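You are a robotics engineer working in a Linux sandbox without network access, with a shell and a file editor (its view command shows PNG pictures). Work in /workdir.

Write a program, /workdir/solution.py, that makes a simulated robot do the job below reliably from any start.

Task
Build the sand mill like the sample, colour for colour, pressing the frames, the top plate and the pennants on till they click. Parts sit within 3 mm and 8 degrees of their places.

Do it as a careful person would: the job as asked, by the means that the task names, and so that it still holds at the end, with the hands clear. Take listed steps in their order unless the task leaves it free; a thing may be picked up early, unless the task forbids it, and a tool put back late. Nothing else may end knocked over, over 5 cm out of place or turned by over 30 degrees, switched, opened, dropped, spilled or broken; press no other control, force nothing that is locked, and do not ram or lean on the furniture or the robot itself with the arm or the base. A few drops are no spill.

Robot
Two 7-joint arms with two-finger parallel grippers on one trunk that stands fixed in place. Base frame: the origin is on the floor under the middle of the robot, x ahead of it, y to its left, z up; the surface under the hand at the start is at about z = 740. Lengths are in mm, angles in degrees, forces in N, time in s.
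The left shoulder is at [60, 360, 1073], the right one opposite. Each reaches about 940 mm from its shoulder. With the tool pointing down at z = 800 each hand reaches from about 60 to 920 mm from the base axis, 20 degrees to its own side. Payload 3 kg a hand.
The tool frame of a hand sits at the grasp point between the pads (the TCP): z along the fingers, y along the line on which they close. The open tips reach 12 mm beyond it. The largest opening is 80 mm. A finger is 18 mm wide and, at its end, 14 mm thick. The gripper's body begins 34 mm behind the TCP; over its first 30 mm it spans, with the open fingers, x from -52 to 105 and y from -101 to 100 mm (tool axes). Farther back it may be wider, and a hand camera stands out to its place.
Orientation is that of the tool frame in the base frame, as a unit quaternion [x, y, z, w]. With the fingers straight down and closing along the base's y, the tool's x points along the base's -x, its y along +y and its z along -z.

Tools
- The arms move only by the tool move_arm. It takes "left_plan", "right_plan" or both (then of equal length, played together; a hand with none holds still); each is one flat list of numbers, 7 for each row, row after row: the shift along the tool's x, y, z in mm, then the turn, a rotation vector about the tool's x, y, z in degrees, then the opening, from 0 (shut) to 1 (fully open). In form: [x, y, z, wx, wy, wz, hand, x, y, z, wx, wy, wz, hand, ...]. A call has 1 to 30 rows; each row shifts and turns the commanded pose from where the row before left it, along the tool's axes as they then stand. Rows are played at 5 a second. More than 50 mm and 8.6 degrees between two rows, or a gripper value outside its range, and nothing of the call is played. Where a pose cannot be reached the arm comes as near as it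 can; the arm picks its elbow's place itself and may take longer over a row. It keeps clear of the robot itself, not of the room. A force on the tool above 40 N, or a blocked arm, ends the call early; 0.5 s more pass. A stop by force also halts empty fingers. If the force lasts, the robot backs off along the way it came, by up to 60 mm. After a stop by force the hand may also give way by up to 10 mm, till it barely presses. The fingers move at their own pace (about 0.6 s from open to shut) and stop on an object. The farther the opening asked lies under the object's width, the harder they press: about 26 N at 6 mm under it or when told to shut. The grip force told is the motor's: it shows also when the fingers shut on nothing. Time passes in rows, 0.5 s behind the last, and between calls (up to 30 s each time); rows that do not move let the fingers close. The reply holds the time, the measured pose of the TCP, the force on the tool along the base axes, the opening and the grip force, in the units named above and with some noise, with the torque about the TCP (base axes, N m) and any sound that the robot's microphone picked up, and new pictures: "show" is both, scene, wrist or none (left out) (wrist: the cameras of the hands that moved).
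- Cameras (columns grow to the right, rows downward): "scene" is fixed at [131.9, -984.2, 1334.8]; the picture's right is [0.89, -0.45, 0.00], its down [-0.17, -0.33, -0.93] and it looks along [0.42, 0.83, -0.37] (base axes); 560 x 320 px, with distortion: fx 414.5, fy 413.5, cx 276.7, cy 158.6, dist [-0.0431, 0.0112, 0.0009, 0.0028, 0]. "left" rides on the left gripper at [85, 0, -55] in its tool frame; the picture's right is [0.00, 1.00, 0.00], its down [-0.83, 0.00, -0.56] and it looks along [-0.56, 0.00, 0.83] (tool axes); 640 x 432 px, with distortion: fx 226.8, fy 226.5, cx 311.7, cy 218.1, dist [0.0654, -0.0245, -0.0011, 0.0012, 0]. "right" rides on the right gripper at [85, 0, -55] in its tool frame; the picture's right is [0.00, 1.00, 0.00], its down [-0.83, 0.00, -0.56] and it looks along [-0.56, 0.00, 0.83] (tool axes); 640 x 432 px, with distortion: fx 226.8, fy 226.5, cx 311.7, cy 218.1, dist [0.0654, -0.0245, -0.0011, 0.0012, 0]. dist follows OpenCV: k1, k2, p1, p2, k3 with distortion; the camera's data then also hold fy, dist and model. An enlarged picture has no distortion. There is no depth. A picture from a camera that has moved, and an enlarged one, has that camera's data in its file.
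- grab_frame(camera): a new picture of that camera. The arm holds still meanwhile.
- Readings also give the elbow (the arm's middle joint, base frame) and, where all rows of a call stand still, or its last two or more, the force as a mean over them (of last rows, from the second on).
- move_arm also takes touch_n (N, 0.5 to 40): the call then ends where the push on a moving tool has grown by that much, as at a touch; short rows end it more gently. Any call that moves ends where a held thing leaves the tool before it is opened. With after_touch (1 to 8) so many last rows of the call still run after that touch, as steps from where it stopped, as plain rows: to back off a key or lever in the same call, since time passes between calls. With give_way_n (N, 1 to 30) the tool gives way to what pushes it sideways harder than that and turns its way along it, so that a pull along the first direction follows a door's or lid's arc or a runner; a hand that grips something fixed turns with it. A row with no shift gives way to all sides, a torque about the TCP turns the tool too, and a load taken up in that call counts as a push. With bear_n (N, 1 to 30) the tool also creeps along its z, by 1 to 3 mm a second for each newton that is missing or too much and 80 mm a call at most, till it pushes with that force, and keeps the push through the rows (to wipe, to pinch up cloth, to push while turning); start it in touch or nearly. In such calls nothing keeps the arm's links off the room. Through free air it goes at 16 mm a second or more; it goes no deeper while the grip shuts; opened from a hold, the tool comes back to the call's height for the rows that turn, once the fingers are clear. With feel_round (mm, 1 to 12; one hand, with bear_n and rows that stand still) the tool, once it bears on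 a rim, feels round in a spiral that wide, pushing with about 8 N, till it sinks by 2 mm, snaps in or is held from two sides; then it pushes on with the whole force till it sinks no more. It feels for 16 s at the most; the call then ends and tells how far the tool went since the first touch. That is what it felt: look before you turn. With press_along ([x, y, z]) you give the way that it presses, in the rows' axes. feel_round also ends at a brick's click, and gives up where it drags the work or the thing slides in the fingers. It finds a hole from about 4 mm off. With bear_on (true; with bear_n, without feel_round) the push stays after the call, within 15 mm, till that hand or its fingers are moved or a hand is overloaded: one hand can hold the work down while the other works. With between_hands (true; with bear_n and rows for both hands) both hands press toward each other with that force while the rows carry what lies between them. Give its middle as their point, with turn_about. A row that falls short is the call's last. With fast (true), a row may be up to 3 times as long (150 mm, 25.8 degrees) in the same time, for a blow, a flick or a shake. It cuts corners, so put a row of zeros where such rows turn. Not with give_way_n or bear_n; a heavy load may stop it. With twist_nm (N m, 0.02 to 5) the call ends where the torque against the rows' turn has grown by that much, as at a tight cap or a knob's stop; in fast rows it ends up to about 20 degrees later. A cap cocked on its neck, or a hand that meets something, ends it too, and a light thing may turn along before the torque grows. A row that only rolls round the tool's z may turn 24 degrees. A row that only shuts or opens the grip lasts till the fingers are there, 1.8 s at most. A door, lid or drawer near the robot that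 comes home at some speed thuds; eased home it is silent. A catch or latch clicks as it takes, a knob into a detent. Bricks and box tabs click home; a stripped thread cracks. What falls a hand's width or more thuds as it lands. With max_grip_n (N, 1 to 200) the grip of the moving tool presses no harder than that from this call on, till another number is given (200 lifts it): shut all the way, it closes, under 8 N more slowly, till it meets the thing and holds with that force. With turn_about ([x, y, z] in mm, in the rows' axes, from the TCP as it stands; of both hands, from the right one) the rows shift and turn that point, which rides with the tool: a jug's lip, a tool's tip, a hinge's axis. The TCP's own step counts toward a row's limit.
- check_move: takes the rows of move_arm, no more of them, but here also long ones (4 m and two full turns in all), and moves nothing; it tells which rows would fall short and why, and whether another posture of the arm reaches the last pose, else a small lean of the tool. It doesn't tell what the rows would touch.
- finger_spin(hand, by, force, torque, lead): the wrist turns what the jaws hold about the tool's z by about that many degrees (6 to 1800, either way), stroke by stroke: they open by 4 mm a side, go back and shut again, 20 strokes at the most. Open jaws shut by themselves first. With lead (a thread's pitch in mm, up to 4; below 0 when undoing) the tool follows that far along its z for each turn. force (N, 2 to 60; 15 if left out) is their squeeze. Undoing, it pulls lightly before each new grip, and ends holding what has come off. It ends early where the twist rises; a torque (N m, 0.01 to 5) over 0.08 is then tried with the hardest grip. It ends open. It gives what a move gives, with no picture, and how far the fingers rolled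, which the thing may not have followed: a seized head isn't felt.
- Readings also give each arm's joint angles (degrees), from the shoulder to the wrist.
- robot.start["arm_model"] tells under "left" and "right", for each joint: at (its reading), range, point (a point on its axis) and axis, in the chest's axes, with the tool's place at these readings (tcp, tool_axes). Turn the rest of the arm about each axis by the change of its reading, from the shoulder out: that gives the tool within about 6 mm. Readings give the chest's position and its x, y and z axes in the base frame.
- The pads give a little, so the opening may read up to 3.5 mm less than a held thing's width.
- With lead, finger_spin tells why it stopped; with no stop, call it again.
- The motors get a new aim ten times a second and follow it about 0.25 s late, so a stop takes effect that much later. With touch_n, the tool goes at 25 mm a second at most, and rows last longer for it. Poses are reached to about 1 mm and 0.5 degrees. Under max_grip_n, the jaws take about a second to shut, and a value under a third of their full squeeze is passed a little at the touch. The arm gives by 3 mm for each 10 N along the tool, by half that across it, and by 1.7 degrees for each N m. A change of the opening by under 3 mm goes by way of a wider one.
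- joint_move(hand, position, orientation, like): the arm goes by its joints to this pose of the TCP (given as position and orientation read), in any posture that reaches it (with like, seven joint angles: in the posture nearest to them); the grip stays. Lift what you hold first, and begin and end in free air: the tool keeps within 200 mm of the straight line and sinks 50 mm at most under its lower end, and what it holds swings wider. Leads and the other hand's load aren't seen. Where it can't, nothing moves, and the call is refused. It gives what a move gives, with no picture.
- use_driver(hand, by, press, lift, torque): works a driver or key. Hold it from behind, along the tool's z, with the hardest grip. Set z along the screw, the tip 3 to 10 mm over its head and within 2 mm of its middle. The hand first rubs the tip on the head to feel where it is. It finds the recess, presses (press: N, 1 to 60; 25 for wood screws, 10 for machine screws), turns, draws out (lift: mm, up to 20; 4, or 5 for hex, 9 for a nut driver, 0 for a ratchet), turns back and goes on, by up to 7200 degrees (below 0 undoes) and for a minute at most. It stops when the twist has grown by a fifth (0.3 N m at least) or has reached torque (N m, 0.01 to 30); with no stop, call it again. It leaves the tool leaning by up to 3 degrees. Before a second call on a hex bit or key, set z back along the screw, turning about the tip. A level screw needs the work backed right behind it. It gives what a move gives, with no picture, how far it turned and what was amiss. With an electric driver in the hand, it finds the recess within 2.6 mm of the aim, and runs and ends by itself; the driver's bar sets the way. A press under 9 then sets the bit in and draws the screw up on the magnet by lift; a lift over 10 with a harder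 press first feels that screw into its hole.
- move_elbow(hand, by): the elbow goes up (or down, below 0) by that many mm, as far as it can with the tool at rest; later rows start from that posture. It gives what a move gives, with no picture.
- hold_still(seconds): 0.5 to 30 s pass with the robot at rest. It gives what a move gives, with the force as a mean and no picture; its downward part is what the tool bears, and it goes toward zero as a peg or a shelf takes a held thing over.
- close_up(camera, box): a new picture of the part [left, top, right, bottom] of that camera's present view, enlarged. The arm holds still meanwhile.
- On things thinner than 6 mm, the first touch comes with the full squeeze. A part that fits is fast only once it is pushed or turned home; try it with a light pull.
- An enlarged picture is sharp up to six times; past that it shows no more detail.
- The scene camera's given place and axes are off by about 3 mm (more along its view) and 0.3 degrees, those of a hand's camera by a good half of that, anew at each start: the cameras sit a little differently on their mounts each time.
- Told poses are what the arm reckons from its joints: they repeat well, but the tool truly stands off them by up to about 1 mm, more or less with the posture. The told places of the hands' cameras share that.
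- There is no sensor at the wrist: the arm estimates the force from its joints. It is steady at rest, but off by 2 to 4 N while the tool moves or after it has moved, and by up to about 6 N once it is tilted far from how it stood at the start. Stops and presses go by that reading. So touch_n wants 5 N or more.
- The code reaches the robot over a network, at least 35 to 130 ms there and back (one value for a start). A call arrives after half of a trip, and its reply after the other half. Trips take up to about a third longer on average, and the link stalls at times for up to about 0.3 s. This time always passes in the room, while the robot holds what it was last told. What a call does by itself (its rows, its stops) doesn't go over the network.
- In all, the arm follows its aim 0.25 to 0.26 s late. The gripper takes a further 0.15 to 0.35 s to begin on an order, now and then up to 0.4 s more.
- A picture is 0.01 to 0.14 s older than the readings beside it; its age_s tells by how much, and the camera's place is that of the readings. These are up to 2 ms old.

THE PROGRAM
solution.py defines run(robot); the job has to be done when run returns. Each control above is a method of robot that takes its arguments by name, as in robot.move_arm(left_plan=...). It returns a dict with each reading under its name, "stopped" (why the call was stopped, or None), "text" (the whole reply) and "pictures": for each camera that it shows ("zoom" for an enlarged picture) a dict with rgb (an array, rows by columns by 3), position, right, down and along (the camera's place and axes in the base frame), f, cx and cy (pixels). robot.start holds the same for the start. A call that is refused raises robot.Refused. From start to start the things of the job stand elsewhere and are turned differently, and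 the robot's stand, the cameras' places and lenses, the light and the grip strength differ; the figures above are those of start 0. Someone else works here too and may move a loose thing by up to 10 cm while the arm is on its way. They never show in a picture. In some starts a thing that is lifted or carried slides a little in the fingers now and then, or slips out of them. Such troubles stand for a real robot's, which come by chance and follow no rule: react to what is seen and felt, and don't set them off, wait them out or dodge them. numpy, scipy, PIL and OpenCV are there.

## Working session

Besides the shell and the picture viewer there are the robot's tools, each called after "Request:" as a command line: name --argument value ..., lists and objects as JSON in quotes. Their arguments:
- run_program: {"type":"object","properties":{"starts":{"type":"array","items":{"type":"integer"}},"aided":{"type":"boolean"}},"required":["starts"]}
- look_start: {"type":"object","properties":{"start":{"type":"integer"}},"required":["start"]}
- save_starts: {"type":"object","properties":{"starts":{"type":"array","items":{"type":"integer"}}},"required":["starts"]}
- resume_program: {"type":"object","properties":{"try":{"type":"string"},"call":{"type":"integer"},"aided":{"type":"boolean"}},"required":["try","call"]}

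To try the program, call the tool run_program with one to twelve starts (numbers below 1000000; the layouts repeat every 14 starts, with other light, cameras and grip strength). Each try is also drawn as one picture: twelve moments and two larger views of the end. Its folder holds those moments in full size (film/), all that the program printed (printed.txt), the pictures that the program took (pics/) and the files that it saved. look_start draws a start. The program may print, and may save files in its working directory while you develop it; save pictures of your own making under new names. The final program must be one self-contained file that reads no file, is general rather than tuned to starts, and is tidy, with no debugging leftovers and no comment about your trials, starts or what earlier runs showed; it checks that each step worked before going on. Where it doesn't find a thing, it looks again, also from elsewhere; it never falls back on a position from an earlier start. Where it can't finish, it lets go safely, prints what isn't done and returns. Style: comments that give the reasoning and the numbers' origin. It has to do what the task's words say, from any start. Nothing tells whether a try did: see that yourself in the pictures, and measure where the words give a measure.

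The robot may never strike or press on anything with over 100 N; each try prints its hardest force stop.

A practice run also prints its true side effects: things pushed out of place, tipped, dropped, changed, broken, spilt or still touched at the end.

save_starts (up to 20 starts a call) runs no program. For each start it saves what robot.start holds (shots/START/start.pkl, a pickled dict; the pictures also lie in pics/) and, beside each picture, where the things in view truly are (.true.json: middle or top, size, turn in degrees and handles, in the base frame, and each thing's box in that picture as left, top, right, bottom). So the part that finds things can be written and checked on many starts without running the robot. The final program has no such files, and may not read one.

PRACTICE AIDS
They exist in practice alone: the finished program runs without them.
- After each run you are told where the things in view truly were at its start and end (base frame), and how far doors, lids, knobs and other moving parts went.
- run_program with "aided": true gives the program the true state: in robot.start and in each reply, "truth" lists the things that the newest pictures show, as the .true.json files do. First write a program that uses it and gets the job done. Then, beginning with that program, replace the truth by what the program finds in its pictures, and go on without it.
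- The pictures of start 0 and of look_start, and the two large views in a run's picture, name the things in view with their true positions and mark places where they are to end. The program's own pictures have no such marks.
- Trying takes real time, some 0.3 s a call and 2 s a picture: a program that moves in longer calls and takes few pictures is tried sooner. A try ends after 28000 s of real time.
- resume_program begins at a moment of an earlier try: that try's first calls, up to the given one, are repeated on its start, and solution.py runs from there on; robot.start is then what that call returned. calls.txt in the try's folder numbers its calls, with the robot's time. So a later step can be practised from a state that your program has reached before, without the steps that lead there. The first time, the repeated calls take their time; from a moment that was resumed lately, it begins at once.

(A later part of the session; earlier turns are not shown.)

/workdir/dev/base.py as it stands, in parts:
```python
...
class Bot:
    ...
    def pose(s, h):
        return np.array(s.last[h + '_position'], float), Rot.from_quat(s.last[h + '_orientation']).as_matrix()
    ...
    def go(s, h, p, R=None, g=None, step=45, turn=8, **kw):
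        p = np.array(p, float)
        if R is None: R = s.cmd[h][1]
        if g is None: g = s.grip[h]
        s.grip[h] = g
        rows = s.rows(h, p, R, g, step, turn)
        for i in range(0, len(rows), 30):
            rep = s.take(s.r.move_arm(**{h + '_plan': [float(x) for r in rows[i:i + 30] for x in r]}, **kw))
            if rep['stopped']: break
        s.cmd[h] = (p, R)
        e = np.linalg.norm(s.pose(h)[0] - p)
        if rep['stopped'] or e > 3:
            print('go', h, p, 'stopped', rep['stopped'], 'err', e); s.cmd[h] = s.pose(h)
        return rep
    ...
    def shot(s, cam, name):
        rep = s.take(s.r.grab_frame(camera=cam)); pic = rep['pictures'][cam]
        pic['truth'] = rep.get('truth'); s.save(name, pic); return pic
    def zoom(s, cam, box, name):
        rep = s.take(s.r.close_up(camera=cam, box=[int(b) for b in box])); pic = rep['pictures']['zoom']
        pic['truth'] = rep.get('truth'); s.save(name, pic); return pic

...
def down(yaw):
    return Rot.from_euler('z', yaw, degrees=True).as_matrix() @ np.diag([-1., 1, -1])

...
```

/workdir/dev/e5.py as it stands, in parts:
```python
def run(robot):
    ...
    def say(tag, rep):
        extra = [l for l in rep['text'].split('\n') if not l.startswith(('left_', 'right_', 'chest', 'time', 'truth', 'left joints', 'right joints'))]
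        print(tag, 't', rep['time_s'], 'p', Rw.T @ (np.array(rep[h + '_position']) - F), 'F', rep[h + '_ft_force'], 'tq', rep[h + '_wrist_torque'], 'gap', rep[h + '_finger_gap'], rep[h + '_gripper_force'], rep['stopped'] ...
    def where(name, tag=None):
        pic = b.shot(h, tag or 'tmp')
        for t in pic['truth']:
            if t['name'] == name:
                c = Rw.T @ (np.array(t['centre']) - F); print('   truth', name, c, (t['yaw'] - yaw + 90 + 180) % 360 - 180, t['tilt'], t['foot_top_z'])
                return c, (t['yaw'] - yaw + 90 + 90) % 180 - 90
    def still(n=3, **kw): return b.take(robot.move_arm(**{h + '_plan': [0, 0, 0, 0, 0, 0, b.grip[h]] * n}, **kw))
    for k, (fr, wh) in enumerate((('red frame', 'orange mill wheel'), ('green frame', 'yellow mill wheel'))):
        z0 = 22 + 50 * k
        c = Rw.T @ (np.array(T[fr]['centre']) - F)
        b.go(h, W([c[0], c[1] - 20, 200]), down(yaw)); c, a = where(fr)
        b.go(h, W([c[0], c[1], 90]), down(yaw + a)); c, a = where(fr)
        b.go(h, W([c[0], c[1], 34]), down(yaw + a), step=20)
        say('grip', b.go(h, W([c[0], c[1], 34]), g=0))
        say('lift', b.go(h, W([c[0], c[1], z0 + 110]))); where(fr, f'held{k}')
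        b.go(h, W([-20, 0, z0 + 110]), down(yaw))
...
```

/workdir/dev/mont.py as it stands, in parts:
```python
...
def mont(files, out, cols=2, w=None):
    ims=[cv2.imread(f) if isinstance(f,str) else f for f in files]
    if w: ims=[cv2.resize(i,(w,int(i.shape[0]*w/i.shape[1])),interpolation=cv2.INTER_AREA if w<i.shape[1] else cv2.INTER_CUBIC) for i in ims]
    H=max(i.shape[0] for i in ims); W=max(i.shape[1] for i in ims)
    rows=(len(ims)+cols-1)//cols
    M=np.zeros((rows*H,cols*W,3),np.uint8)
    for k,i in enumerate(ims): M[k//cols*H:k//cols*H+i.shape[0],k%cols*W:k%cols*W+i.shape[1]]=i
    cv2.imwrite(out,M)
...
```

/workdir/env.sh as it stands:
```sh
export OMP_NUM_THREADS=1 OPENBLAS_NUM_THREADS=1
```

```bash
cd /workdir && cut -c1-260 runs/007_start2/printed.txt | grep -v '^d' | head -50
```

```text
go left [792.  -0. 952.] stopped None err 17.26731015531951
   truth red frame [-21.  97.  29.] 0.0 0 [752.0, 810.0]
go left [812.   0. 842.] stopped None err 110.14449600411272
   truth red frame [-21.  97.  29.] 0.0 0 [752.0, 810.0]
go left [812.   0. 786.] stopped None err 128.2164576019787
go left [812.   0. 786.] stopped None err 118.06803123623257
grip t 7.7 p [-31.6  73.9 149.3] F [-1.8, -1.3, 0.0] tq [0.21, -0.28, 0.15] gap 0.0 19.4 None left hand out of reach, approached as far as the arm can: row 1 (row 1: the arm is stretched; short by 32.0 mm and 0.0 degrees) ['left hand out of reach, approached a
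go left [812.   0. 884.] stopped None err 30.0273208928136
lift t 8.4 p [-31.8  74.  148. ] F [-1.4, -1.3, -0.1] tq [0.16, -0.24, 0.15] gap 0.0 20.1 None left hand out of reach, approached as far as the arm can: row 1 (row 1: the arm is stretched; short by 30.0 mm and 0.0 degrees) ['left hand out of reach, approached 
   truth red frame [-21.  97.  29.] 0.0 0 [752.0, 810.0]
above t 11.2 p [-20.   -0.2  66.1] F [-1.6, -0.6, 0.8] tq [0.03, -0.2, 0.21] gap 0.0 19.5 None  []
   truth red frame [-21.  97.  29.] 0.0 0 [752.0, 810.0]
   truth red frame [-21.  97.  29.] 0.0 0 [752.0, 810.0]
pull t 25.3 p [-19.9   0.3  57.1] F [-1.6, -0.2, -0.3] tq [0.13, -0.15, 0.0] gap 0.0 19.8 None  []
pull t 26.0 p [-20.1   0.1  58.4] F [-1.6, -0.7, -0.8] tq [0.17, -0.11, 0.0] gap 0.0 19.2 None  []
pull t 26.8 p [-19.9   0.2  59.6] F [-1.7, 0.2, -0.8] tq [0.07, -0.14, -0.01] gap 0.0 19.9 None  []
open t 29.1 p [-20.    0.6  56.6] F [-1.7, -0.9, 0.8] tq [0.14, -0.17, 0.1] gap 79.8 0.0 None  []
   truth red frame [-21.  97.  29.] 0.0 0 [752.0, 810.0]
   truth orange mill wheel [-129.    2.   18.] 0.0 2 [751.0, 789.0]
grip t 36.6 p [-128.8    2.1   22.5] F [-1.8, -1.9, 2.6] tq [0.13, -0.35, 0.03] gap 30.2 29.8 None  []
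lift t 37.8 p [-129.3    1.6  131.6] F [-0.3, 0.6, -0.7] tq [0.08, -0.13, 0.0] gap 0.0 20.8 None  []
   truth orange mill wheel [-123.   68.   18.] -2.0 115 [746.0, 794.0]
go left [715.  -1. 884.] stopped stopped in row 1 (left hand): the held thing left the tool; the commanded pose is now the measured one err 108.12044210046501
in t 41.0 p [-19.7  -0.2  54.1] F [-1.3, -0.4, 1.8] tq [0.08, -0.24, 0.04] gap 0.0 21.0 None  []
   truth orange mill wheel [-124.   47.   18.] -2.0 178 [751.0, 789.0]
open t 42.5 p [-20.1  -0.1  53.8] F [-1.6, -1.2, 2.4] tq [0.19, -0.27, 0.05] gap 55.5 0.1 None  []
   truth orange mill wheel [-124.   47.   18.] -2.0 178 [751.0, 789.0]
   truth green frame [-242.   75.   29.] 60.0 0 [752.0, 810.0]
   truth green frame [-242.   75.   29.] 60.0 0 [752.0, 810.0]
go left [790. 221. 786.] stopped stopped in row 3 (left hand): the force on the tool passed its limit at 44 N (the readings are from after the stop); the commanded pose is now the measured one err 30.69429914495526
go left [790. 221. 786.] stopped stopped in row 1 (left hand): the force on the tool passed its limit at 40 N (the readings are from after the stop); the commanded pose is now the measured one err 31.17274450541687
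grip t 51.2 p [-240.2   82.1   64.3] F [-1.5, -0.8, 3.1] tq [0.28, -0.07, 0.03] gap 13.2 0.9 stopped in row 1 (left hand): the force on the tool passed its limit at 40 N (the readings are from after the stop); the commanded pose is now the measured one stops s
lift t 52.4 p [-242.3   74.8  180.1] F [-2.2, -1.3, -1.2] tq [0.16, -0.25, 0.05] gap 0.0 23.0 None stops so far: 2, the hardest at 44 N ['stops so far']
   truth green frame [-233.   95.   29.] 60.0 0 [752.0, 810.0]
above t 55.9 p [-20.3   0.  116.1] F [-1.6, 0.1, 0.8] tq [0.07, -0.1, 0.18] gap 0.0 23.3 None stops so far: 2, the hardest at 44 N ['stops so far']
   truth green frame [-233.   95.   29.] 60.0 0 [752.0, 810.0]
bear t 58.5 p [-20.1   0.1  56.5] F [-1.9, 0.1, 0.9] tq [-0.04, -0.25, 0.0] gap 0.0 23.6 None stops so far: 2, the hardest at 44 N ['stops so far']
bear t 61.2 p [-20.   -0.3  17.3] F [-18.1, 7.9, 30.1] tq [0.27, -0.31, 0.07] gap 0.0 23.4 None stops so far: 2, the hardest at 44 N ['stops so far']
   truth green frame [-233.   95.   29.] 60.0 0 [752.0, 810.0]
go left [715.  -1. 858.] stopped None err 14.906039044628836
pull t 63.3 p [-20.    0.  106.7] F [-1.2, -2.4, 0.4] tq [0.15, -0.24, 0.01] gap 0.0 23.3 None stops so far: 2, the hardest at 44 N ['stops so far']
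pull t 64.1 p [-20.1  -0.1 107.9] F [-1.3, -2.0, 0.0] tq [0.1, -0.23, 0.01] gap 0.0 23.6 None stops so far: 2, the hardest at 44 N ['stops so far']
pull t 64.8 p [-19.7   0.  108.9] F [-2.1, -1.4, -0.6] tq [0.07, -0.28, -0.01] gap 0.0 23.1 None stops so far: 2, the hardest at 44 N ['stops so far']
open t 67.2 p [-19.8  -0.2 105.9] F [-2.1, -1.4, 0.5] tq [0.08, -0.26, 0.03] gap 79.5 0.0 None stops so far: 2, the hardest at 44 N ['stops so far']
   truth green frame [-233.   95.   29.] 60.0 0 [752.0, 810.0]
   truth yellow mill wheel [-229.    2.   18.] 0.0 2 [751.0, 789.0]
go left [717. 208. 774.] stopped None err 7.427651041883944
go left [717. 208. 774.] stopped stopped in row 1 (left hand): the force on the tool passed its limit at 40 N (the readings are from after the stop); the commanded pose is now the measured one err 1.1575836902790746
grip t 74.3 p [-228.4    1.3   21.3] F [-0.8, 0.0, 2.9] tq [0.07, -0.21, 0.16] gap 39.5 0.3 stopped in row 1 (left hand): the force on the tool passed its limit at 40 N (the readings are from after the stop); the commanded pose is now the measured one stops so
lift t 75.9 p [-229.2    3.2  181.2] F [-2.1, 0.2, 0.7] tq [0.12, -0.21, 0.14] gap 0.0 23.3 None stops so far: 3, the hardest at 44 N ['stops so far']
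```

View /workdir/runs/007_start2/film.png

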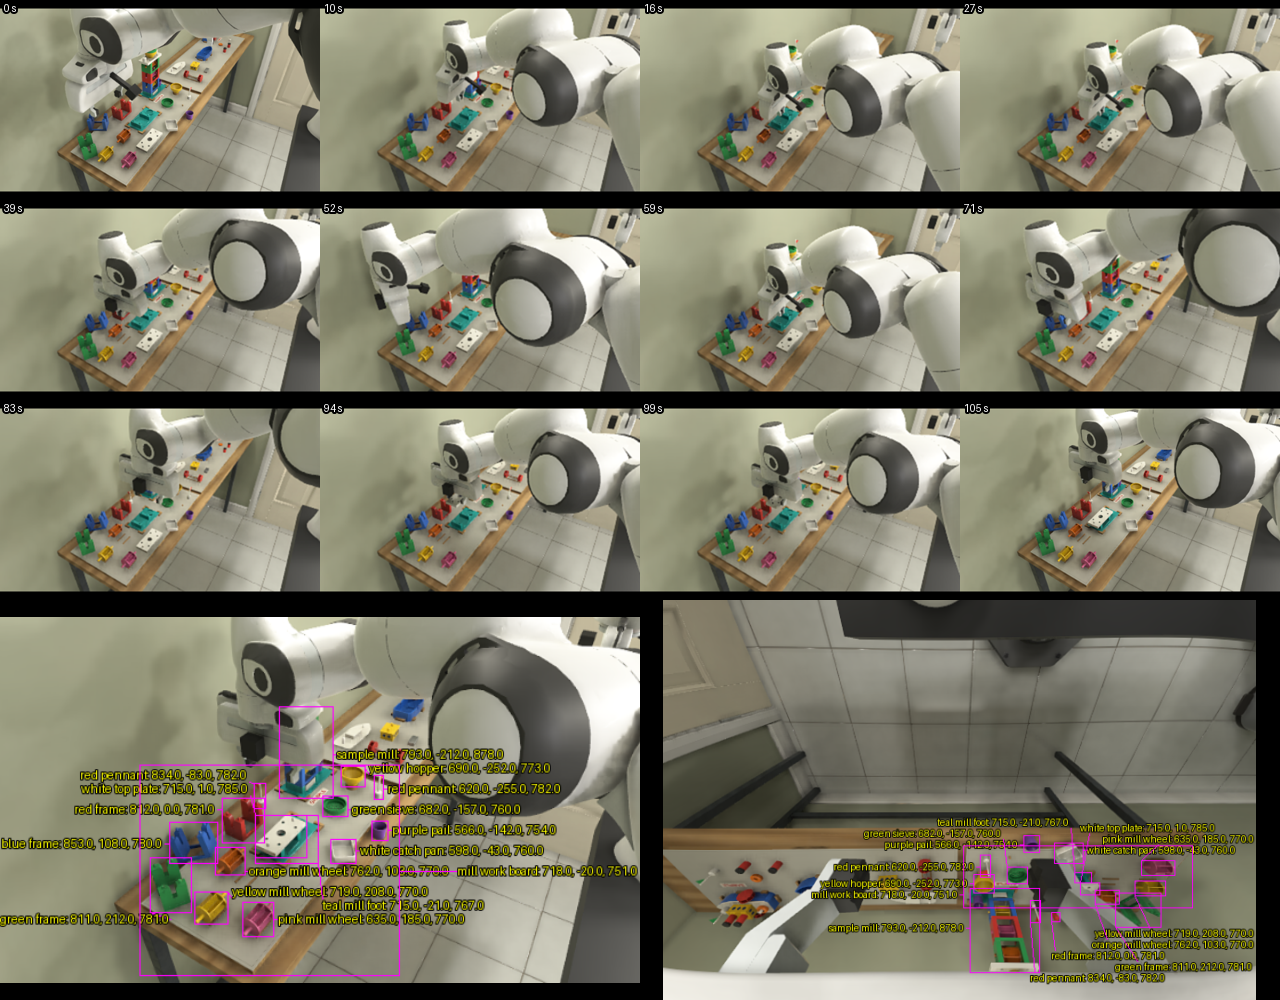

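```bash
cd /workdir && . ./env.sh && python - <<'E'
s=open('dev/e5.py').read()
head=s.split("    for k, (fr, wh)")[0].replace("' | '.join(extra)[:400], [k for k in rep if not k.startswith(('left_', 'right_', 'chest', 'time', 'truth', 'left j', 'text', 'stopped', 'pictures'))])","{k: v for k, v in rep.items() if not k.startswith(('left_', 'right_', 'chest', 'time', 'truth', 'left j', 'text', 'stop', 'pictures'))})")
open('dev/ehead.py','w').write(head)
body='''
    def tool(dyaw, tilt=0): return down(yaw + dyaw) @ Rot.from_euler('y', -tilt, degrees=True).as_matrix()
    def steps(x, z, ds):
        for d in ds:
            rep = b.go(h, W([x, 0, z + d])); say(f'd{d}', rep)
            if rep['stopped'] or rep[h + '_ft_force'][2] > 30: break
    for k, (fr, wh, tl) in enumerate((('green frame', 'orange mill wheel', 0), ('red frame', 'yellow mill wheel', 20))):
        z0 = 22 + 50 * k
        c = Rw.T @ (np.array(T[fr]['centre']) - F)
        b.go(h, W([c[0], c[1] - 20, 200]), tool(0, tl), g=1); c, a = where(fr)
        b.go(h, W([c[0], c[1], 90]), tool(a, tl)); c, a = where(fr)
        b.go(h, W([c[0], c[1], 34]), tool(a, tl), step=20)
        say('grip', b.go(h, W([c[0], c[1], 34]), g=0))
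        say('lift', b.go(h, W([c[0], c[1], z0 + 110]))); where(fr, f'held{k}')
        b.go(h, W([-20, 0, z0 + 110]), tool(0, tl))
        say('above', b.go(h, W([-20, 0, z0 + 34 + 12]))); where(fr, f'above{k}')
        if k == 0: steps(-20, z0 + 34, (8, 6, 4, 3, 2, 1, 0, -1, -2, -3, -4, -5, -6, -8, -10))
        else:
            say('bear', still(10, bear_n=25)); b.cmd[h] = b.pose(h)
            say('bear', still(10, bear_n=30)); b.cmd[h] = b.pose(h)
        where(fr, f'set{k}')
        b.go(h, W([-20, 0, z0 + 34]))
        for d in (1, 2): say('pull', b.go(h, W([-20, 0, z0 + 34 + d])))
        b.go(h, W([-20, 0, z0 + 34]))
        say('open', b.go(h, W([-20, 0, z0 + 34]), g=1)); b.go(h, W([-20, 0, z0 + 120])); where(fr)
        c = Rw.T @ (np.array(T[wh]['centre']) - F)
        b.go(h, W([c[0], c[1], z0 + 120]), tool(-90), g=.7); c, a = where(wh)
        b.go(h, W([c[0] - 13, c[1], 22]), tool(-90 + a), step=25)
        say('grip', b.go(h, W([c[0] - 13, c[1], 22]), g=0))
        say('lift', b.go(h, W([c[0], c[1], z0 + 110]))); where(wh, f'wheld{k}')
        b.go(h, W([-33, 0, z0 + 110]), tool(-90))
        say('in', b.go(h, W([-33, 0, z0 + 28 + 4]), step=15)); where(wh, f'wset{k}')
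        say('open', b.go(h, W([-33, 0, z0 + 32]), g=.7)); b.go(h, W([-33, 0, z0 + 120])); where(wh)
    pl = 'white top plate'; z0 = 122
    c = Rw.T @ (np.array(T[pl]['centre']) - F)
    b.go(h, W([c[0] - 25, c[1], z0 + 90]), tool(-90), g=.9); c, a = where(pl)
    b.go(h, W([c[0] - 10, c[1], 13]), tool(-90 + a), step=25)
    say('grip', b.go(h, W([c[0] - 10, c[1], 13]), g=0))
    say('lift', b.go(h, W([c[0] - 10, c[1], z0 + 60]))); where(pl, f'pheld')
    b.go(h, W([-30, 0, z0 + 60]), tool(-90)); b.go(h, W([-30, 0, z0 + 23])); where(pl, f'pabove')
    steps(-30, z0 + 13, (6, 4, 3, 2, 1, 0, -2, -4, -6, -8))
    where(pl, 'pset')
    b.go(h, W([-30, 0, z0 + 13])); b.go(h, W([-30, 0, z0 + 13]), g=1); b.go(h, W([-30, 0, z0 + 80])); where(pl, 'pend')
    b.go(h, [270, 340, 1080], down(0)); h = 'right'
    b.go(h, W([227, -95, 300]), tool(-90), g=.4); b.go(h, W([227, -95, 100])); b.shot(h, 'pen0')
    b.go(h, W([227, -95, 29]), step=15); say('grip', b.go(h, W([227, -95, 29]), g=0)); b.shot(h, 'pen1')
    for d in (1, 2, 4, 10): say('up', b.go(h, W([227, -95, 29 + d])))
    b.go(h, W([227, -95, 200])); b.go(h, W([24, -95, 200])); b.go(h, W([24, 0, 200])); b.go(h, W([24, 0, 132 + 29 + 12])); b.shot(h, 'pen2')
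    steps(24, 132 + 29, (6, 4, 3, 2, 1, 0, -1, -2, -3, -4, -6, -8)); b.shot(h, 'pen3')
    b.go(h, W([24, 0, 161])); b.go(h, W([24, 0, 161]), g=.4); b.go(h, W([24, 0, 240])); b.shot(h, 'pen4')
'''
open('solution.py','w').write(open('dev/base.py').read()+head+body)
E
```

```text
(no output)
```

Request:
run_program --starts '[2]' --aided true

```text
start 2: the program ran to its end; ended at 125 s after 126 calls; force stops 3, the hardest at 44 N; side effects: none; picture: runs/008_start2/film.png
truly, at the start (base frame, mm): white catch pan middle [598.0, -43.0, 760.0], turned 38.0 degrees; purple pail middle [566.0, -142.0, 754.0], turned 21.0 degrees; yellow mill wheel middle [717.0, 208.0, 770.0], turned -90.0 degrees; pink mill wheel middle [634.0, 185.0, 770.0], turned -90.0 degrees; orange mill wheel middle [717.0, 108.0, 770.0], turned -90.0 degrees; yellow hopper middle [690.0, -252.0, 773.0], turned -90.0 degrees; green sieve middle [682.0, -157.0, 760.0], turned -90.0 degrees; blue frame middle [844.0, 108.0, 781.0], turned -150.0 degrees; red frame middle [812.0, 0.0, 781.0], turned -90.0 degrees; green frame middle [790.0, 221.0, 781.0], turned -30.0 degrees; white top plate middle [630.0, 65.0, 761.0], turned -90.0 degrees; red pennant middle [834.0, -83.0, 782.0], turned -16.0 degrees; red pennant middle [620.0, -255.0, 782.0], turned -90.0 degrees; sample mill middle [793.0, -211.0, 878.0], turned -90.0 degrees; teal mill foot middle [715.0, -21.0, 767.0], turned -90.0 degrees; mill work board middle [718.0, -20.0, 751.0], turned -90.0 degrees
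truly, at the end (base frame, mm): white catch pan middle [598.0, -43.0, 760.0], turned 38.0 degrees; purple pail middle [566.0, -142.0, 754.0], turned 21.0 degrees; yellow mill wheel middle [715.0, 0.0, 857.0], turned -90.0 degrees; pink mill wheel middle [635.0, 185.0, 770.0], turned -90.0 degrees; orange mill wheel middle [716.0, 0.0, 805.0], turned -90.0 degrees; yellow hopper middle [690.0, -252.0, 773.0], turned -90.0 degrees; green sieve middle [682.0, -157.0, 760.0], turned -90.0 degrees; blue frame middle [844.0, 108.0, 781.0], turned -148.0 degrees; red frame middle [715.0, 0.0, 857.0], turned -90.0 degrees; green frame middle [716.0, 0.0, 805.0], turned -90.0 degrees; white top plate middle [715.0, 1.0, 889.0], turned -90.0 degrees; red pennant middle [834.0, -83.0, 782.0], turned -16.0 degrees; red pennant middle [715.0, -50.0, 921.0], turned -90.0 degrees; sample mill middle [793.0, -212.0, 878.0], turned -90.0 degrees; teal mill foot middle [716.0, -21.0, 767.0], turned -90.0 degrees; mill work board middle [718.0, -20.0, 751.0], turned -90.0 degrees
 turn about the tool's z of": [50.0, -350.0]}
up t 109.2 p [226.8 -94.9  29.2] F [-1.5, 1.4, 0.0] tq [-0.22, -0.2, -0.04] gap 3.2 30.2 None {"right joints allow a turn about the tool's z of": [50.0, -350.0]}
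up t 110.0 p [226.8 -94.6  30.1] F [-1.4, -0.1, -1.4] tq [-0.1, -0.24, -0.06] gap 3.2 30.0 None {"right joints allow a turn about the tool's z of": [50.0, -350.0]}
up t 110.8 p [227.1 -94.8  32.2] F [-1.3, 0.5, -2.5] tq [-0.17, -0.22, -0.1] gap 3.2 30.1 None {"right joints allow a turn about the tool's z of": [50.0, -350.0]}
up t 111.5 p [226.9 -94.9  38.6] F [-0.6, 0.9, -3.2] tq [-0.2, -0.09, -0.09] gap 3.2 29.7 None {"right joints allow a turn about the tool's z of": [50.0, -350.0]}
d6 t 117.3 p [ 24.2   1.  167.3] F [-3.3, 0.3, 2.8] tq [-0.23, -0.44, 0.29] gap 3.2 30.1 None {"right joints allow a turn about the tool's z of": [10.0, -350.0], 'heard': 'snap'}
d4 t 118.1 p [ 24.2   1.1 167.2] F [-3.5, 0.3, 5.4] tq [-0.25, -0.34, 0.28] gap 3.2 29.8 None {"right joints allow a turn about the tool's z of": [10.0, -350.0]}
go right [715. -45. 916.] stopped None err 3.459768778401262
d3 t 118.9 p [ 24.2   1.3 167.2] F [-4.2, -0.2, 6.8] tq [-0.22, -0.31, 0.3] gap 3.2 29.9 None {"right joints allow a turn about the tool's z of": [10.0, -350.0]}
go right [715. -45. 915.] stopped None err 4.246174749112456
d2 t 119.6 p [ 24.1   1.1 167.1] F [-2.5, -1.3, 11.8] tq [-0.18, -0.2, 0.31] gap 3.2 29.8 None {"right joints allow a turn about the tool's z of": [10.0, -350.0]}
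go right [715. -45. 914.] stopped None err 5.0009999000199725
d1 t 120.4 p [ 24.    1.  166.9] F [-1.7, -2.6, 19.1] tq [-0.13, -0.15, 0.27] gap 3.2 29.8 None {"right joints allow a turn about the tool's z of": [10.0, -350.0]}
go right [715. -45. 913.] stopped None err 5.893216439262984
d0 t 121.2 p [ 23.7   1.  166.8] F [-0.7, -3.7, 26.8] tq [0.03, -0.03, 0.24] gap 3.2 29.9 None {"right joints allow a turn about the tool's z of": [10.0, -350.0]}
go right [715. -45. 912.] stopped None err 6.449806198638812
d-1 t 121.9 p [ 24.    0.8 166.4] F [-0.3, -5.4, 37.4] tq [0.16, -0.1, 0.23] gap 3.2 29.9 None {"right joints allow a turn about the tool's z of": [10.0, -350.0]}
go right [715. -45. 913.] stopped stopped in row 1 (right hand): the force on the tool passed its limit at 44 N (the readings are from after the stop); the commanded pose is now the measured one err 5.845511098270224
go right [715. -45. 913.] stopped None err 5.247856705360721
go right [715. -45. 992.] stopped None err 6.6287253676705875
```

```bash
cd /workdir && sed -E 's/"(left|right) joints allow[^]]*\]//; s/tq \[[^]]*\]//; s/None//; s/\{\}//' runs/008_start2/printed.txt | cut -c1-330 | head -84; sed -i "s/'left j', /'left j', 'right j', /" dev/ehead.py
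```

```text
   truth green frame [-242.   75.   29.] 60.0 0 [752.0, 810.0]
   truth green frame [-242.   75.   29.] 60.0 0 [752.0, 810.0]
grip t 8.4 p [-241.9   75.4   33.9] F [-1.5, -1.3, 0.2]  gap 69.8 29.9  
lift t 9.7 p [-241.5   74.9  132.4] F [-0.6, -0.1, -0.6]  gap 69.8 29.6  
   truth green frame [-242.   75.  127.] 60.0 0 [850.0, 908.0]
above t 12.9 p [-20.2   0.   69.1] F [-0.5, -0.2, 0.8]  gap 69.8 30.4  
   truth green frame [-20.   0.  65.] 0.0 0 [787.0, 846.0]
d8 t 13.8 p [-20.1   0.2  64.4] F [-2.7, -1.0, -0.8]  gap 69.8 30.0  
d6 t 14.6 p [-20.4   0.5  62.8] F [-1.2, -0.5, 1.5]  gap 69.8 30.1  
d4 t 15.3 p [-20.4   0.5  62.7] F [-2.6, 0.0, 3.9]  gap 69.8 29.5  
d3 t 16.1 p [-20.1  -0.6  58.6] F [-1.7, 0.3, -0.4]  gap 69.8 29.9  
d2 t 16.9 p [-20.2   0.4  58.2] F [-2.4, 0.0, 1.1]  gap 69.8 29.4  
d1 t 17.6 p [-20.2   0.4  57.9] F [-2.7, 0.1, 2.2]  gap 69.8 30.1  
d0 t 18.4 p [-20.2   0.5  57.9] F [-2.4, -0.1, 3.3]  gap 69.8 29.6  
d-1 t 19.1 p [-20.2   0.5  57.9] F [-2.9, 0.6, 5.3]  gap 69.8 29.9  
go left [715.  -1. 806.] stopped  err 3.9370039370058847
d-2 t 19.9 p [-20.2   0.5  57.9] F [-3.4, 1.2, 7.3]  gap 69.8 30.1  
go left [715.  -1. 805.] stopped  err 4.841487374764041
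d-3 t 20.7 p [-20.2   0.6  57.8] F [-5.2, 3.5, 15.5]  gap 69.8 30.2  
go left [715.  -1. 804.] stopped  err 5.743692192309802
d-4 t 21.5 p [-20.1   0.7  57.7] F [-8.0, 5.9, 25.0]  gap 69.8 29.9  
go left [715.  -1. 803.] stopped  err 6.478425734698185
d-5 t 22.2 p [-20.1   1.   57.4] F [-8.6, 6.9, 33.0]  gap 69.8 30.0  
   truth green frame [-20.   1.  53.] 0.0 0 [776.0, 834.0]
pull t 23.9 p [-20.    1.2  57.3] F [-8.0, 8.4, 34.9]  gap 69.8 30.2  
pull t 24.6 p [-20.    1.2  57.4] F [-7.1, 8.0, 33.4]  gap 69.8 29.7  
open t 27.8 p [-20.4   1.   57.4] F [-1.0, -1.1, -0.7]  gap 80.0 0.1  
go left [715.  -1. 894.] stopped  err 20.59077463331576
   truth green frame [-20.   1.  53.] 0.0 0 [776.0, 834.0]
   truth orange mill wheel [-129.    3.   18.] 0.0 2 [751.0, 789.0]
grip t 35.5 p [-142.2    3.8   22.4] F [-1.0, 0.2, 0.2]  gap 34.8 30.0  
lift t 36.7 p [-129.3    3.1  131.1] F [-0.3, -2.1, 0.0]  gap 34.8 30.2  
   truth orange mill wheel [-115.    2.  128.] -2.0 7 [860.0, 900.0]
in t 39.8 p [-33.1   0.9  56. ] F [-0.5, 2.1, 5.4]  gap 34.8 30.0  
   truth orange mill wheel [-19.   0.  53.] -1.0 7 [785.0, 825.0]
open t 41.8 p [-33.1   0.8  56. ] F [-1.5, 0.6, 2.7]  gap 55.8 0.1  
   truth orange mill wheel [-19.   0.  53.] -1.0 7 [785.0, 825.0]
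   truth red frame [-21.  97.  29.] 0.0 0 [752.0, 810.0]
   truth red frame [-21.  97.  29.] 0.0 0 [752.0, 810.0]
go left [812.   0. 786.] stopped  err 8.11233628494285
go left [812.   0. 786.] stopped  err 5.646237685397266
grip t 50.2 p [-20.6  96.4  39.6] F [-7.8, 2.1, 21.5]  gap 69.8 30.0  
go left [812.   0. 934.] stopped  err 14.362451044303016
lift t 51.8 p [-21.4  92.4 168.4] F [-2.1, -0.2, 0.9]  gap 69.8 30.0  
   truth red frame [-21.  94. 158.] 0.0 2 [880.0, 940.0]
go left [715.  -1. 870.] stopped  err 3.70135110466435
above t 54.1 p [-20.8   0.9 121.5] F [-0.9, -0.4, 7.3]  gap 69.8 29.7  
   truth red frame [-21.   2. 111.] 0.0 1 [834.0, 893.0]
bear t 56.8 p [-19.7   3.  120.9] F [-11.0, 3.4, 21.7]  gap 69.8 29.9  
bear t 59.4 p [-19.4   4.3 120.7] F [-11.7, 3.1, 25.0]  gap 69.8 30.5  
   truth red frame [-19.   5. 111.] -1.0 2 [833.0, 893.0]
go left [715.  -1. 858.] stopped stopped in row 1 (left hand): the force on the tool passed its limit at 40 N (the readings are from after the stop); the commanded pose is now the measured one err 13.41268056728412
go left [715.  -1. 859.] stopped  err 7.863841300534955
pull t 61.2 p [-20.    1.  114.8] F [-0.2, -0.7, 7.7]  gap 70.0 27.4  
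pull t 62.0 p [-19.4  -0.6 108.5] F [-4.2, 0.3, 11.0]  gap 70.0 27.5  
open t 64.5 p [-19.7  -0.4 108. ] F [-2.4, -1.4, 1.2]  gap 80.0 0.0  
go left [715.  -1. 944.] stopped  err 7.114773362518297
   truth red frame [-20.   0. 105.] 0.0 0 [828.0, 886.0]
   truth yellow mill wheel [-229.    3.   18.] 0.0 2 [751.0, 789.0]
grip t 72.3 p [-241.5    3.6   21.6] F [-1.8, -0.4, 1.4]  gap 34.8 29.7  
lift t 73.7 p [-229.6    2.6  182.2] F [0.0, 0.8, -0.3]  gap 34.8 29.6  
   truth yellow mill wheel [-216.    2.  179.] -1.0 5 [911.0, 951.0]
go left [715.  12. 856.] stopped  err 3.5958309192730322
in t 77.1 p [-33.2   0.8 107.5] F [-3.6, 1.4, 7.1]  gap 34.8 29.8  
   truth yellow mill wheel [-20.   0. 105.] -1.0 5 [837.0, 877.0]
go left [715.  12. 856.] stopped  err 3.748332962798287
open t 78.5 p [-33.3  -1.  100.4] F [-0.2, -0.7, 0.7]  gap 55.8 0.0  
   truth yellow mill wheel [-20.   0. 105.] -1.0 9 [836.0, 878.0]
   truth white top plate [-86. -85.   9.] 0.0 0 [752.0, 770.0]
grip t 84.9 p [-95.7 -85.1  13.1] F [-1.9, -0.8, 1.2]  gap 47.5 29.8  
lift t 86.3 p [-96.4 -84.3 181.5] F [-1.4, -0.3, -1.1]  gap 47.5 30.2  
   truth white top plate [-86. -85. 177.] 0.0 0 [920.0, 938.0]
   truth white top plate [-19.   0. 141.] 0.0 0 [884.0, 902.0]
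d6 t 89.3 p [-29.3   0.4 141.1] F [-2.0, -0.9, 1.3]  gap 47.5 29.9  
d4 t 90.1 p [-29.3   0.4 141. ] F [-2.0, -0.8, 3.1]  gap 47.5 29.8  
go left [715.   9. 890.] stopped  err 3.1208973068654404
d3 t 90.9 p [-29.3   0.5 141. ] F [-2.4, -0.6, 4.7]  gap 47.5 29.6  
go left [715.   9. 889.] stopped  err 3.966106403010359
d2 t 91.6 p [-29.4   0.4 140.9] F [-3.0, -0.7, 10.8]  gap 47.5 30.2  
go left [715.   9. 888.] stopped  err 4.941659640242308
d1 t 92.4 p [-29.5   0.4 140.9] F [-2.7, -1.1, 18.7]  gap 47.5 30.1  
go left [715.   9. 887.] stopped  err 5.654201977290894
d0 t 93.2 p [-29.5   0.6 140.6] F [-3.9, -0.9, 28.6]  gap 47.5 28.9  
go left [715.   9. 885.] stopped stopped in row 1 (left hand): the force on the tool passed its limit at 40 N (the readings are from after the stop); the commanded pose is now the measured one err 7.690903718029511
```

```bash
cd /workdir && grep -n heard runs/008_start2/printed.txt | cut -c1-80; sed -E 's/"(left|right) joints allow[^]]*\]//; s/tq \[[^]]*\]//; s/None//; s/\{\}//' runs/008_start2/printed.txt | cut -c1-200 | sed -n 85,96p; sed -n 26,36p runs/008_start2/calls.txt | cut -c1-100; . ./env.sh; python - <<'E'
import sys,cv2
sys.path.insert(0,'dev'); from mont import mont
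ims=[cv2.imread(f'runs/008_start2/{n}.png')[::-1,::-1].copy() for n in ('above0','set0','wset0','pabove','pend','pen2')]
mont(ims,'pics/m1.png',2)
E
```

```text
95:d6 t 117.3 p [ 24.2   1.  167.3] F [-3.3, 0.3, 2.8] tq [-0.23, -0.44, 0.29] g
d-2 t 94.2 p [-30.1   1.7 140.5] F [-1.6, 0.3, 3.3]  gap 47.5 30.1 stopped in row 1 (left hand): the force on the tool passed its limit at 40 N (the readings are from after the stop); the commanded po
   truth white top plate [-20.   1. 137.] 0.0 0 [880.0, 898.0]
go left [715.   9. 887.] stopped  err 5.5794264938253
go left [715.   9. 887.] stopped  err 7.297944916207564
   truth white top plate [-20.   1. 137.] 0.0 0 [880.0, 898.0]
grip t 108.4 p [226.7 -94.8  29.2] F [-2.2, 1.4, 1.5]  gap 3.2 29.5  
up t 109.2 p [226.8 -94.9  29.2] F [-1.5, 1.4, 0.0]  gap 3.2 30.2  
up t 110.0 p [226.8 -94.6  30.1] F [-1.4, -0.1, -1.4]  gap 3.2 30.0  
up t 110.8 p [227.1 -94.8  32.2] F [-1.3, 0.5, -2.5]  gap 3.2 30.1  
up t 111.5 p [226.9 -94.9  38.6] F [-0.6, 0.9, -3.2]  gap 3.2 29.7  
d6 t 117.3 p [ 24.2   1.  167.3] F [-3.3, 0.3, 2.8]  gap 3.2 30.1  {, 'heard': 'snap'}
d4 t 118.1 p [ 24.2   1.1 167.2] F [-3.5, 0.3, 5.4]  gap 3.2 29.8  
26 23.1 s move_arm
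27 23.9 s move_arm
28 24.6 s move_arm
29 25.4 s move_arm
30 27.8 s move_arm
31 28.8 s move_arm
32 28.9 s grab_frame
33 31.9 s move_arm
34 32.0 s grab_frame
35 33.7 s move_arm
36 35.5 s move_arm
```

View /workdir/pics/m1.png

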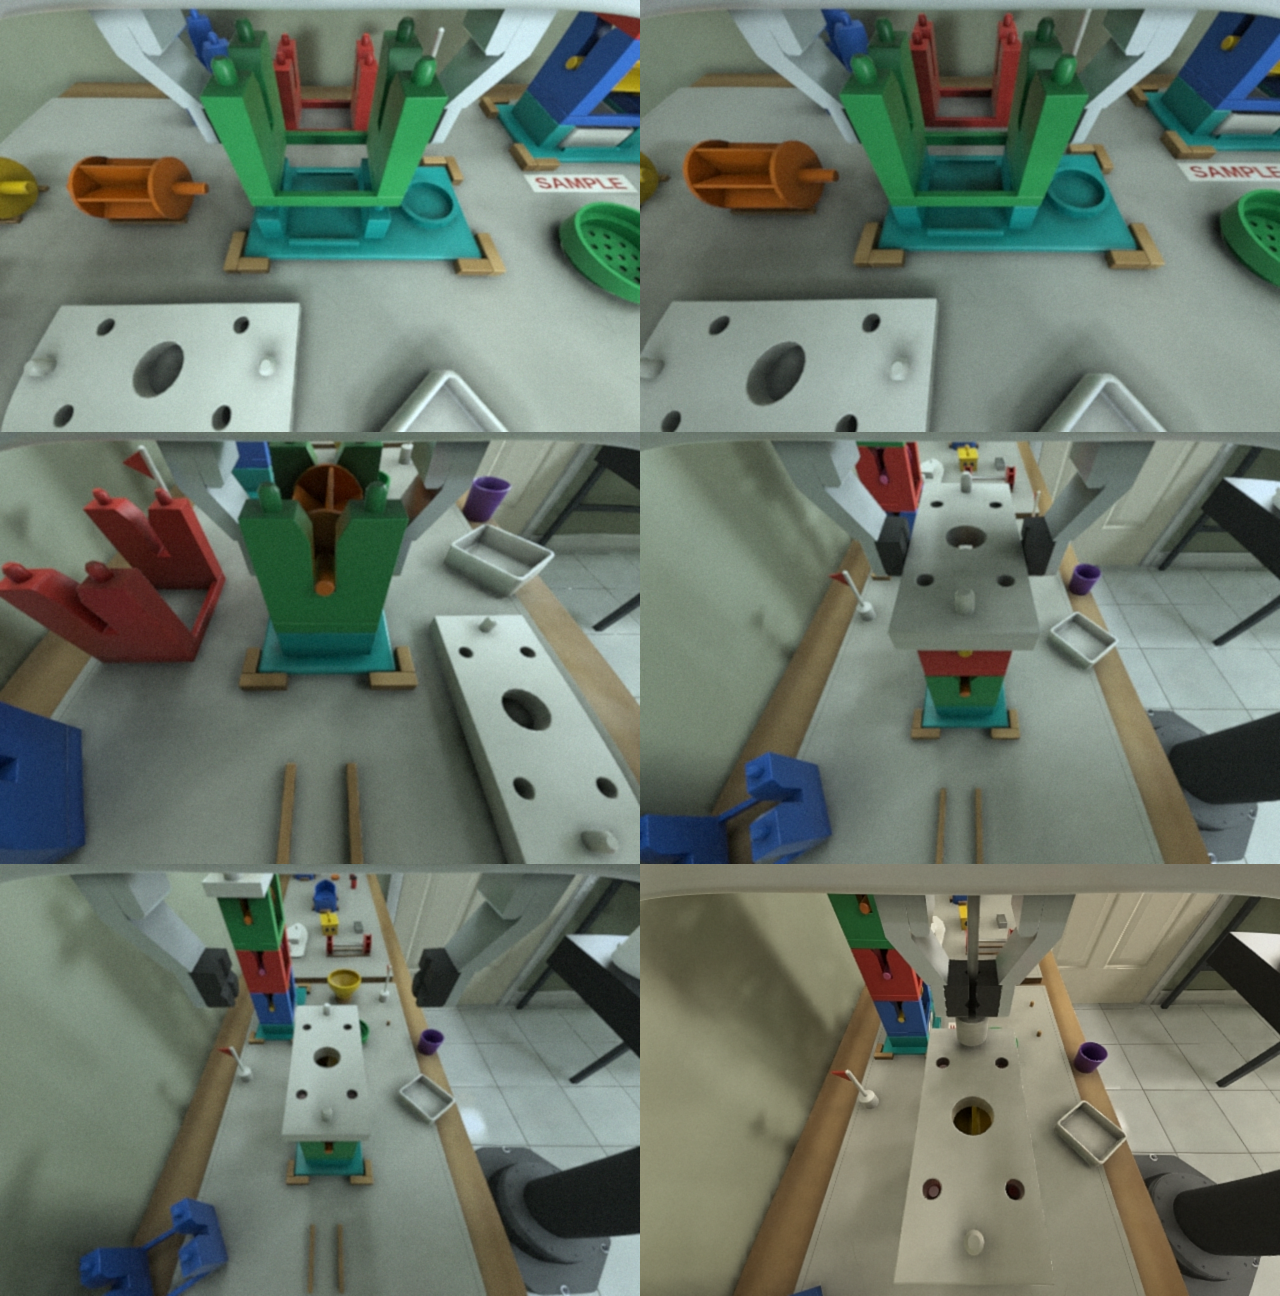

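```bash
cd /workdir && . ./env.sh && sed -i "s/print('go', h, p, 'stopped', rep\['stopped'\], 'err', e); s.cmd\[h\] = s.pose(h)/print('go', h, p, 'stopped', rep['stopped'], 'err', round(e, 1))\n        if rep['stopped'] or 'out of reach' in rep['text']: s.cmd[h] = s.pose(h)/" dev/base.py && python - <<'E'
head=open('dev/ehead.py').read()
body='''
    def tool(dyaw, tilt=0): return down(yaw + dyaw) @ Rot.from_euler('y', -tilt, degrees=True).as_matrix()
    def steps(x, z, ds):
        for d in ds:
            rep = b.go(h, W([x, 0, z + d])); say(f'd{d}', rep)
            if rep['stopped'] or rep[h + '_ft_force'][2] > 30 or 'heard' in rep: break
    fr='blue frame'; z0=24; tl=8
    c = Rw.T @ (np.array(T[fr]['centre']) - F)
    b.go(h, W([c[0], c[1] - 20, 200]), tool(0, tl), g=1); c, a = where(fr)
    b.go(h, W([c[0], c[1], 90]), tool(a, tl)); c, a = where(fr)
    b.go(h, W([c[0], c[1], 38]), tool(a, tl), step=20)
    say('grip', b.go(h, W([c[0], c[1], 38]), g=0))
    say('lift', b.go(h, W([c[0], c[1], z0 + 110]))); where(fr, f'held')
    b.zoom(h, [150, 200, 480, 432], 'heldz')
    b.go(h, W([-20, 0, z0 + 110]), tool(0, tl))
    say('above', b.go(h, W([-20, 0, z0 + 38 + 12]))); where(fr, f'above')
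    steps(-20, z0 + 38, (6, 4, 3, 2, 1, 0, -1, -2, -3, -4, -6, -8, -10, -12))
    where(fr, f'set')
    b.go(h, W([-20, 0, z0 + 38]))
    for d in (1, 2, 4, 6): say('pull', b.go(h, W([-20, 0, z0 + 38 + d])))
    where('teal mill foot', 'pulled')
    b.go(h, W([-20, 0, z0 + 38]))
    say('open', b.go(h, W([-20, 0, z0 + 38]), g=1)); b.go(h, W([-20, 0, z0 + 120])); where(fr)
    print(robot.check_move(left_plan=[-300,0,0,0,0,0,1, 300,0,0,0,0,0,1, 0,0,0,0,0,-170,1]))
'''
open('solution.py','w').write(open('dev/base.py').read()+head+body)
E
```

```text
(no output)
```

Request:
run_program --starts '[11]' --aided true

```text
start 11: the program ran to its end; ended at 25 s after 33 calls; force stops 0; side effects: none; picture: runs/009_start11/film.png
truly, at the start (base frame, mm): white catch pan middle [605.0, -88.0, 760.0], turned -25.0 degrees; purple pail middle [575.0, -192.0, 754.0], turned -13.0 degrees; yellow mill wheel middle [773.0, 208.0, 770.0], turned -74.0 degrees; pink mill wheel middle [609.0, 209.0, 770.0], turned -140.0 degrees; orange mill wheel middle [717.0, 108.0, 770.0], turned -90.0 degrees; yellow hopper middle [690.0, -252.0, 773.0], turned -90.0 degrees; green sieve middle [682.0, -157.0, 760.0], turned -90.0 degrees; blue frame middle [805.0, 105.0, 781.0], turned -93.0 degrees; red frame middle [854.0, 13.0, 780.0], turned 158.0 degrees; green frame middle [868.0, 195.0, 779.0], turned 100.0 degrees; white top plate middle [601.0, 83.0, 761.0], turned -122.0 degrees; red pennant middle [620.0, -192.0, 782.0], turned -90.0 degrees; red pennant middle [601.0, -262.0, 782.0], turned 57.0 degrees; paddle wheel axle middle [675.0, -409.0, 770.0], turned -90.0 degrees; teal mill foot middle [715.0, -21.0, 767.0], turned -90.0 degrees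; sample mill middle [793.0, -211.0, 878.0], turned -90.0 degrees
truly, at the end (base frame, mm): white catch pan middle [605.0, -88.0, 760.0], turned -25.0 degrees; purple pail middle [575.0, -192.0, 754.0], turned -13.0 degrees; yellow mill wheel middle [773.0, 208.0, 770.0], turned -74.0 degrees; pink mill wheel middle [609.0, 209.0, 770.0], turned -140.0 degrees; orange mill wheel middle [717.0, 108.0, 770.0], turned -90.0 degrees; yellow hopper middle [690.0, -252.0, 773.0], turned -90.0 degrees; green sieve middle [682.0, -157.0, 760.0], turned -90.0 degrees; blue frame middle [715.0, -1.0, 805.0], turned -90.0 degrees; red frame middle [854.0, 13.0, 780.0], turned 158.0 degrees; green frame middle [868.0, 195.0, 779.0], turned 100.0 degrees; white top plate middle [601.0, 83.0, 761.0], turned -122.0 degrees; red pennant middle [620.0, -192.0, 782.0], turned -90.0 degrees; red pennant middle [601.0, -262.0, 782.0], turned 57.0 degrees; teal mill foot middle [715.0, -22.0, 767.0], turned -90.0 degrees; mill work board middle [718.0, -20.0, 751.0], turned -90.0 degrees; sample mill middle [793.0, -212.0, 878.0], turned -90.0 degrees
e last pose)', 'left hand would fall short': 'row 1, 2, 3 (row 1: the arm is stretched; short by 205.0 mm and 0.0 degrees; another posture of the arm reaches the last pose)', 'truth': [{'name': 'white catch pan', 'centre': [605.0, -88.0, 760.0], 'size': [44.0, 50.0, 16.0], 'yaw': -25.0, 'tilt': 0, 'foot_top_z': [752.0, 768.0]}, {'name': 'purple pail', 'centre': [575.0, -192.0, 754.0], 'size': [32.0, 30.0, 28.0], 'yaw': -13.0, 'tilt': 0, 'foot_top_z': [740.0, 768.0]}, {'name': 'yellow mill wheel', 'centre': [773.0, 208.0, 770.0], 'size': [76.0, 36.0, 36.0], 'yaw': -74.0, 'tilt': 9, 'foot_top_z': [749.0, 790.0]}, {'name': 'pink mill wheel',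 'centre': [609.0, 209.0, 770.0], 'size': [76.0, 36.0, 36.0], 'yaw': -140.0, 'tilt': 9, 'foot_top_z': [749.0, 790.0]}, {'name': 'orange mill wheel', 'centre': [717.0, 108.0, 770.0], 'size': [76.0, 36.0, 36.0], 'yaw': -90.0, 'tilt': 2, 'foot_top_z': [751.0, 789.0]}, {'name': 'yellow hopper', 'centre': [690.0, -252.0, 773.0], 'size': [54.0, 54.0, 40.0], 'yaw': -90.0, 'tilt': 0, 'foot_top_z': [753.0, 793.0]}, {'name': 'green sieve', 'centre': [682.0, -157.0, 760.0], 'size': [54.0, 54.0, 17.0], 'yaw': -90.0, 'tilt': 0, 'foot_top_z': [752.0, 769.0]}, {'name': 'blue frame', 'centre': [715.0, -1.0, 805.0], 'size': [70.0, 48.0, 58.0], 'yaw': -90.0, 'tilt': 0, 'foot_top_z': [776.0, 834.0]}, {'name': 'red frame', 'centre': [854.0, 13.0, 780.0], 'size': [70.0, 48.0, 58.0], 'yaw': 158.0, 'tilt': 16, 'foot_top_z': [741.0, 819.0]}, {'name': 'green frame', 'centre': [868.0, 195.0, 779.0], 'size': [70.0, 48.0, 58.0], 'yaw': 100.0, 'tilt': 6, 'foot_top_z': [747.0, 811.0]}, {'name': 'white top plate', 'centre': [601.0, 83.0, 761.0], 'size': [108.0, 48.0, 18.0], 'yaw': -122.0, 'tilt': 0, 'foot_top_z': [752.0, 770.0]}, {'name': 'red pennant', 'centre': [620.0, -192.0, 782.0], 'size': [30.0, 16.0, 61.0], 'yaw': -90.0, 'tilt': 0, 'foot_top_z': [752.0, 813.0]}, {'name': 'red pennant', 'centre': [601.0, -262.0, 782.0], 'size': [30.0, 16.0, 61.0], 'yaw': 57.0, 'tilt': 0, 'foot_top_z': [752.0, 813.0]}, {'name': 'teal mill foot', 'centre': [715.0, -22.0, 767.0], 'size': [132.0, 72.0, 30.0], 'yaw': -90.0, 'tilt': 0, 'foot_top_z': [752.0, 782.0]}, {'name': 'mill work board', 'centre': [718.0, -20.0, 751.0], 'size': [560.0, 255.0, 23.0], 'yaw': -90.0, 'tilt': 0, 'foot_top_z': [740.0, 763.0]}, {'name': 'sample mill', 'centre': [793.0, -212.0, 878.0], 'size': [141.0, 72.0, 251.0], 'yaw': -90.0, 'tilt':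 0, 'foot_top_z': [752.0, 1003.0]}], 'pictures': {}}
```

```bash
cd /workdir && sed -E 's/tq \[[^]]*\]//; s/None//; s/\{\}//' runs/009_start11/printed.txt | cut -c1-400; . ./env.sh; python - <<'E'
import sys,cv2,glob
sys.path.insert(0,'dev'); from mont import mont
ims=[cv2.imread(f)[::-1,::-1].copy() for f in ['runs/009_start11/heldz.png']+sorted(glob.glob('runs/005_start2/green_frame*.png'))[:2]+sorted(glob.glob('runs/005_start2/teal*.png'))[:1]]
mont(ims,'pics/m1.png',2)
E
```

```text
   truth blue frame [-126.   90.   29.] -3.0 0 [752.0, 810.0]
   truth blue frame [-126.   90.   29.] -3.0 0 [752.0, 810.0]
grip t 7.7 p [-126.    89.9   38. ] F [0.2, -1.7, -0.8]  gap 69.8 42.7  
lift t 9.0 p [-126.    90.3  133.7] F [1.5, -1.1, -2.3]  gap 69.8 42.8  
   truth blue frame [-126.   90.  125.] -3.0 0 [848.0, 906.0]
above t 11.4 p [-19.8   0.5  73.8] F [0.2, 0.1, -1.7]  gap 69.8 43.0  
   truth blue frame [-19.   0.  65.] 0.0 0 [788.0, 846.0]
d6 t 12.3 p [-19.9   0.4  68.8] F [-0.5, -0.6, -1.1]  gap 69.8 42.5  
d4 t 13.0 p [-20.4   0.5  67.2] F [0.1, 0.8, -0.4]  gap 69.8 43.0  
d3 t 13.8 p [-20.8   0.5  66.7] F [0.5, 1.1, 2.0]  gap 69.8 42.4  
d2 t 14.5 p [-20.1   0.   63.9] F [0.1, 2.4, -1.3]  gap 69.8 42.6  
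d1 t 15.4 p [-20.4  -0.1  63.2] F [-0.2, -0.5, -0.5]  gap 69.8 42.7  
d0 t 16.1 p [-20.3   0.4  63.1] F [-1.4, 1.9, 0.7]  gap 69.8 42.9  
d-1 t 16.9 p [-20.2   0.4  62.9] F [-0.4, 0.5, 2.3]  gap 69.8 43.0  
d-2 t 17.6 p [-20.7   0.4  62.1] F [-1.4, 2.6, 1.1]  gap 69.8 42.7  {'heard': 'snap'}
   truth blue frame [-20.   0.  53.] 0.0 0 [776.0, 834.0]
pull t 19.2 p [-20.4   0.6  62.5] F [-0.2, 2.1, -2.6]  gap 69.8 43.5  
pull t 19.9 p [-20.5   0.4  63.9] F [1.0, 1.1, -4.2]  gap 69.8 43.0  
pull t 20.7 p [-20.2   0.5  64.8] F [0.0, 0.4, -5.2]  gap 69.8 43.1  
pull t 21.4 p [-20.4   0.6  67.4] F [0.0, 0.6, -3.3]  gap 69.8 43.1  
   truth teal mill foot [ 1.  1. 20.] 0.0 0 [757.0, 788.0]
open t 23.5 p [-20.1   0.3  62.3] F [1.1, -1.2, -0.9]  gap 80.0 0.0  
   truth blue frame [-20.   0.  53.] 0.0 0 [776.0, 834.0]
{'stopped': , 'text': 'left hand would fall short: row 1, 2, 3 (row 1: the arm is stretched; short by 205.0 mm and 0.0 degrees; another posture of the arm reaches the last pose)', 'left hand would fall short': 'row 1, 2, 3 (row 1: the arm is stretched; short by 205.0 mm and 0.0 degrees; another posture of the arm reaches the last pose)', 'truth': [{'name': 'white catch pan', 'centre': [605.0, -88.
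```

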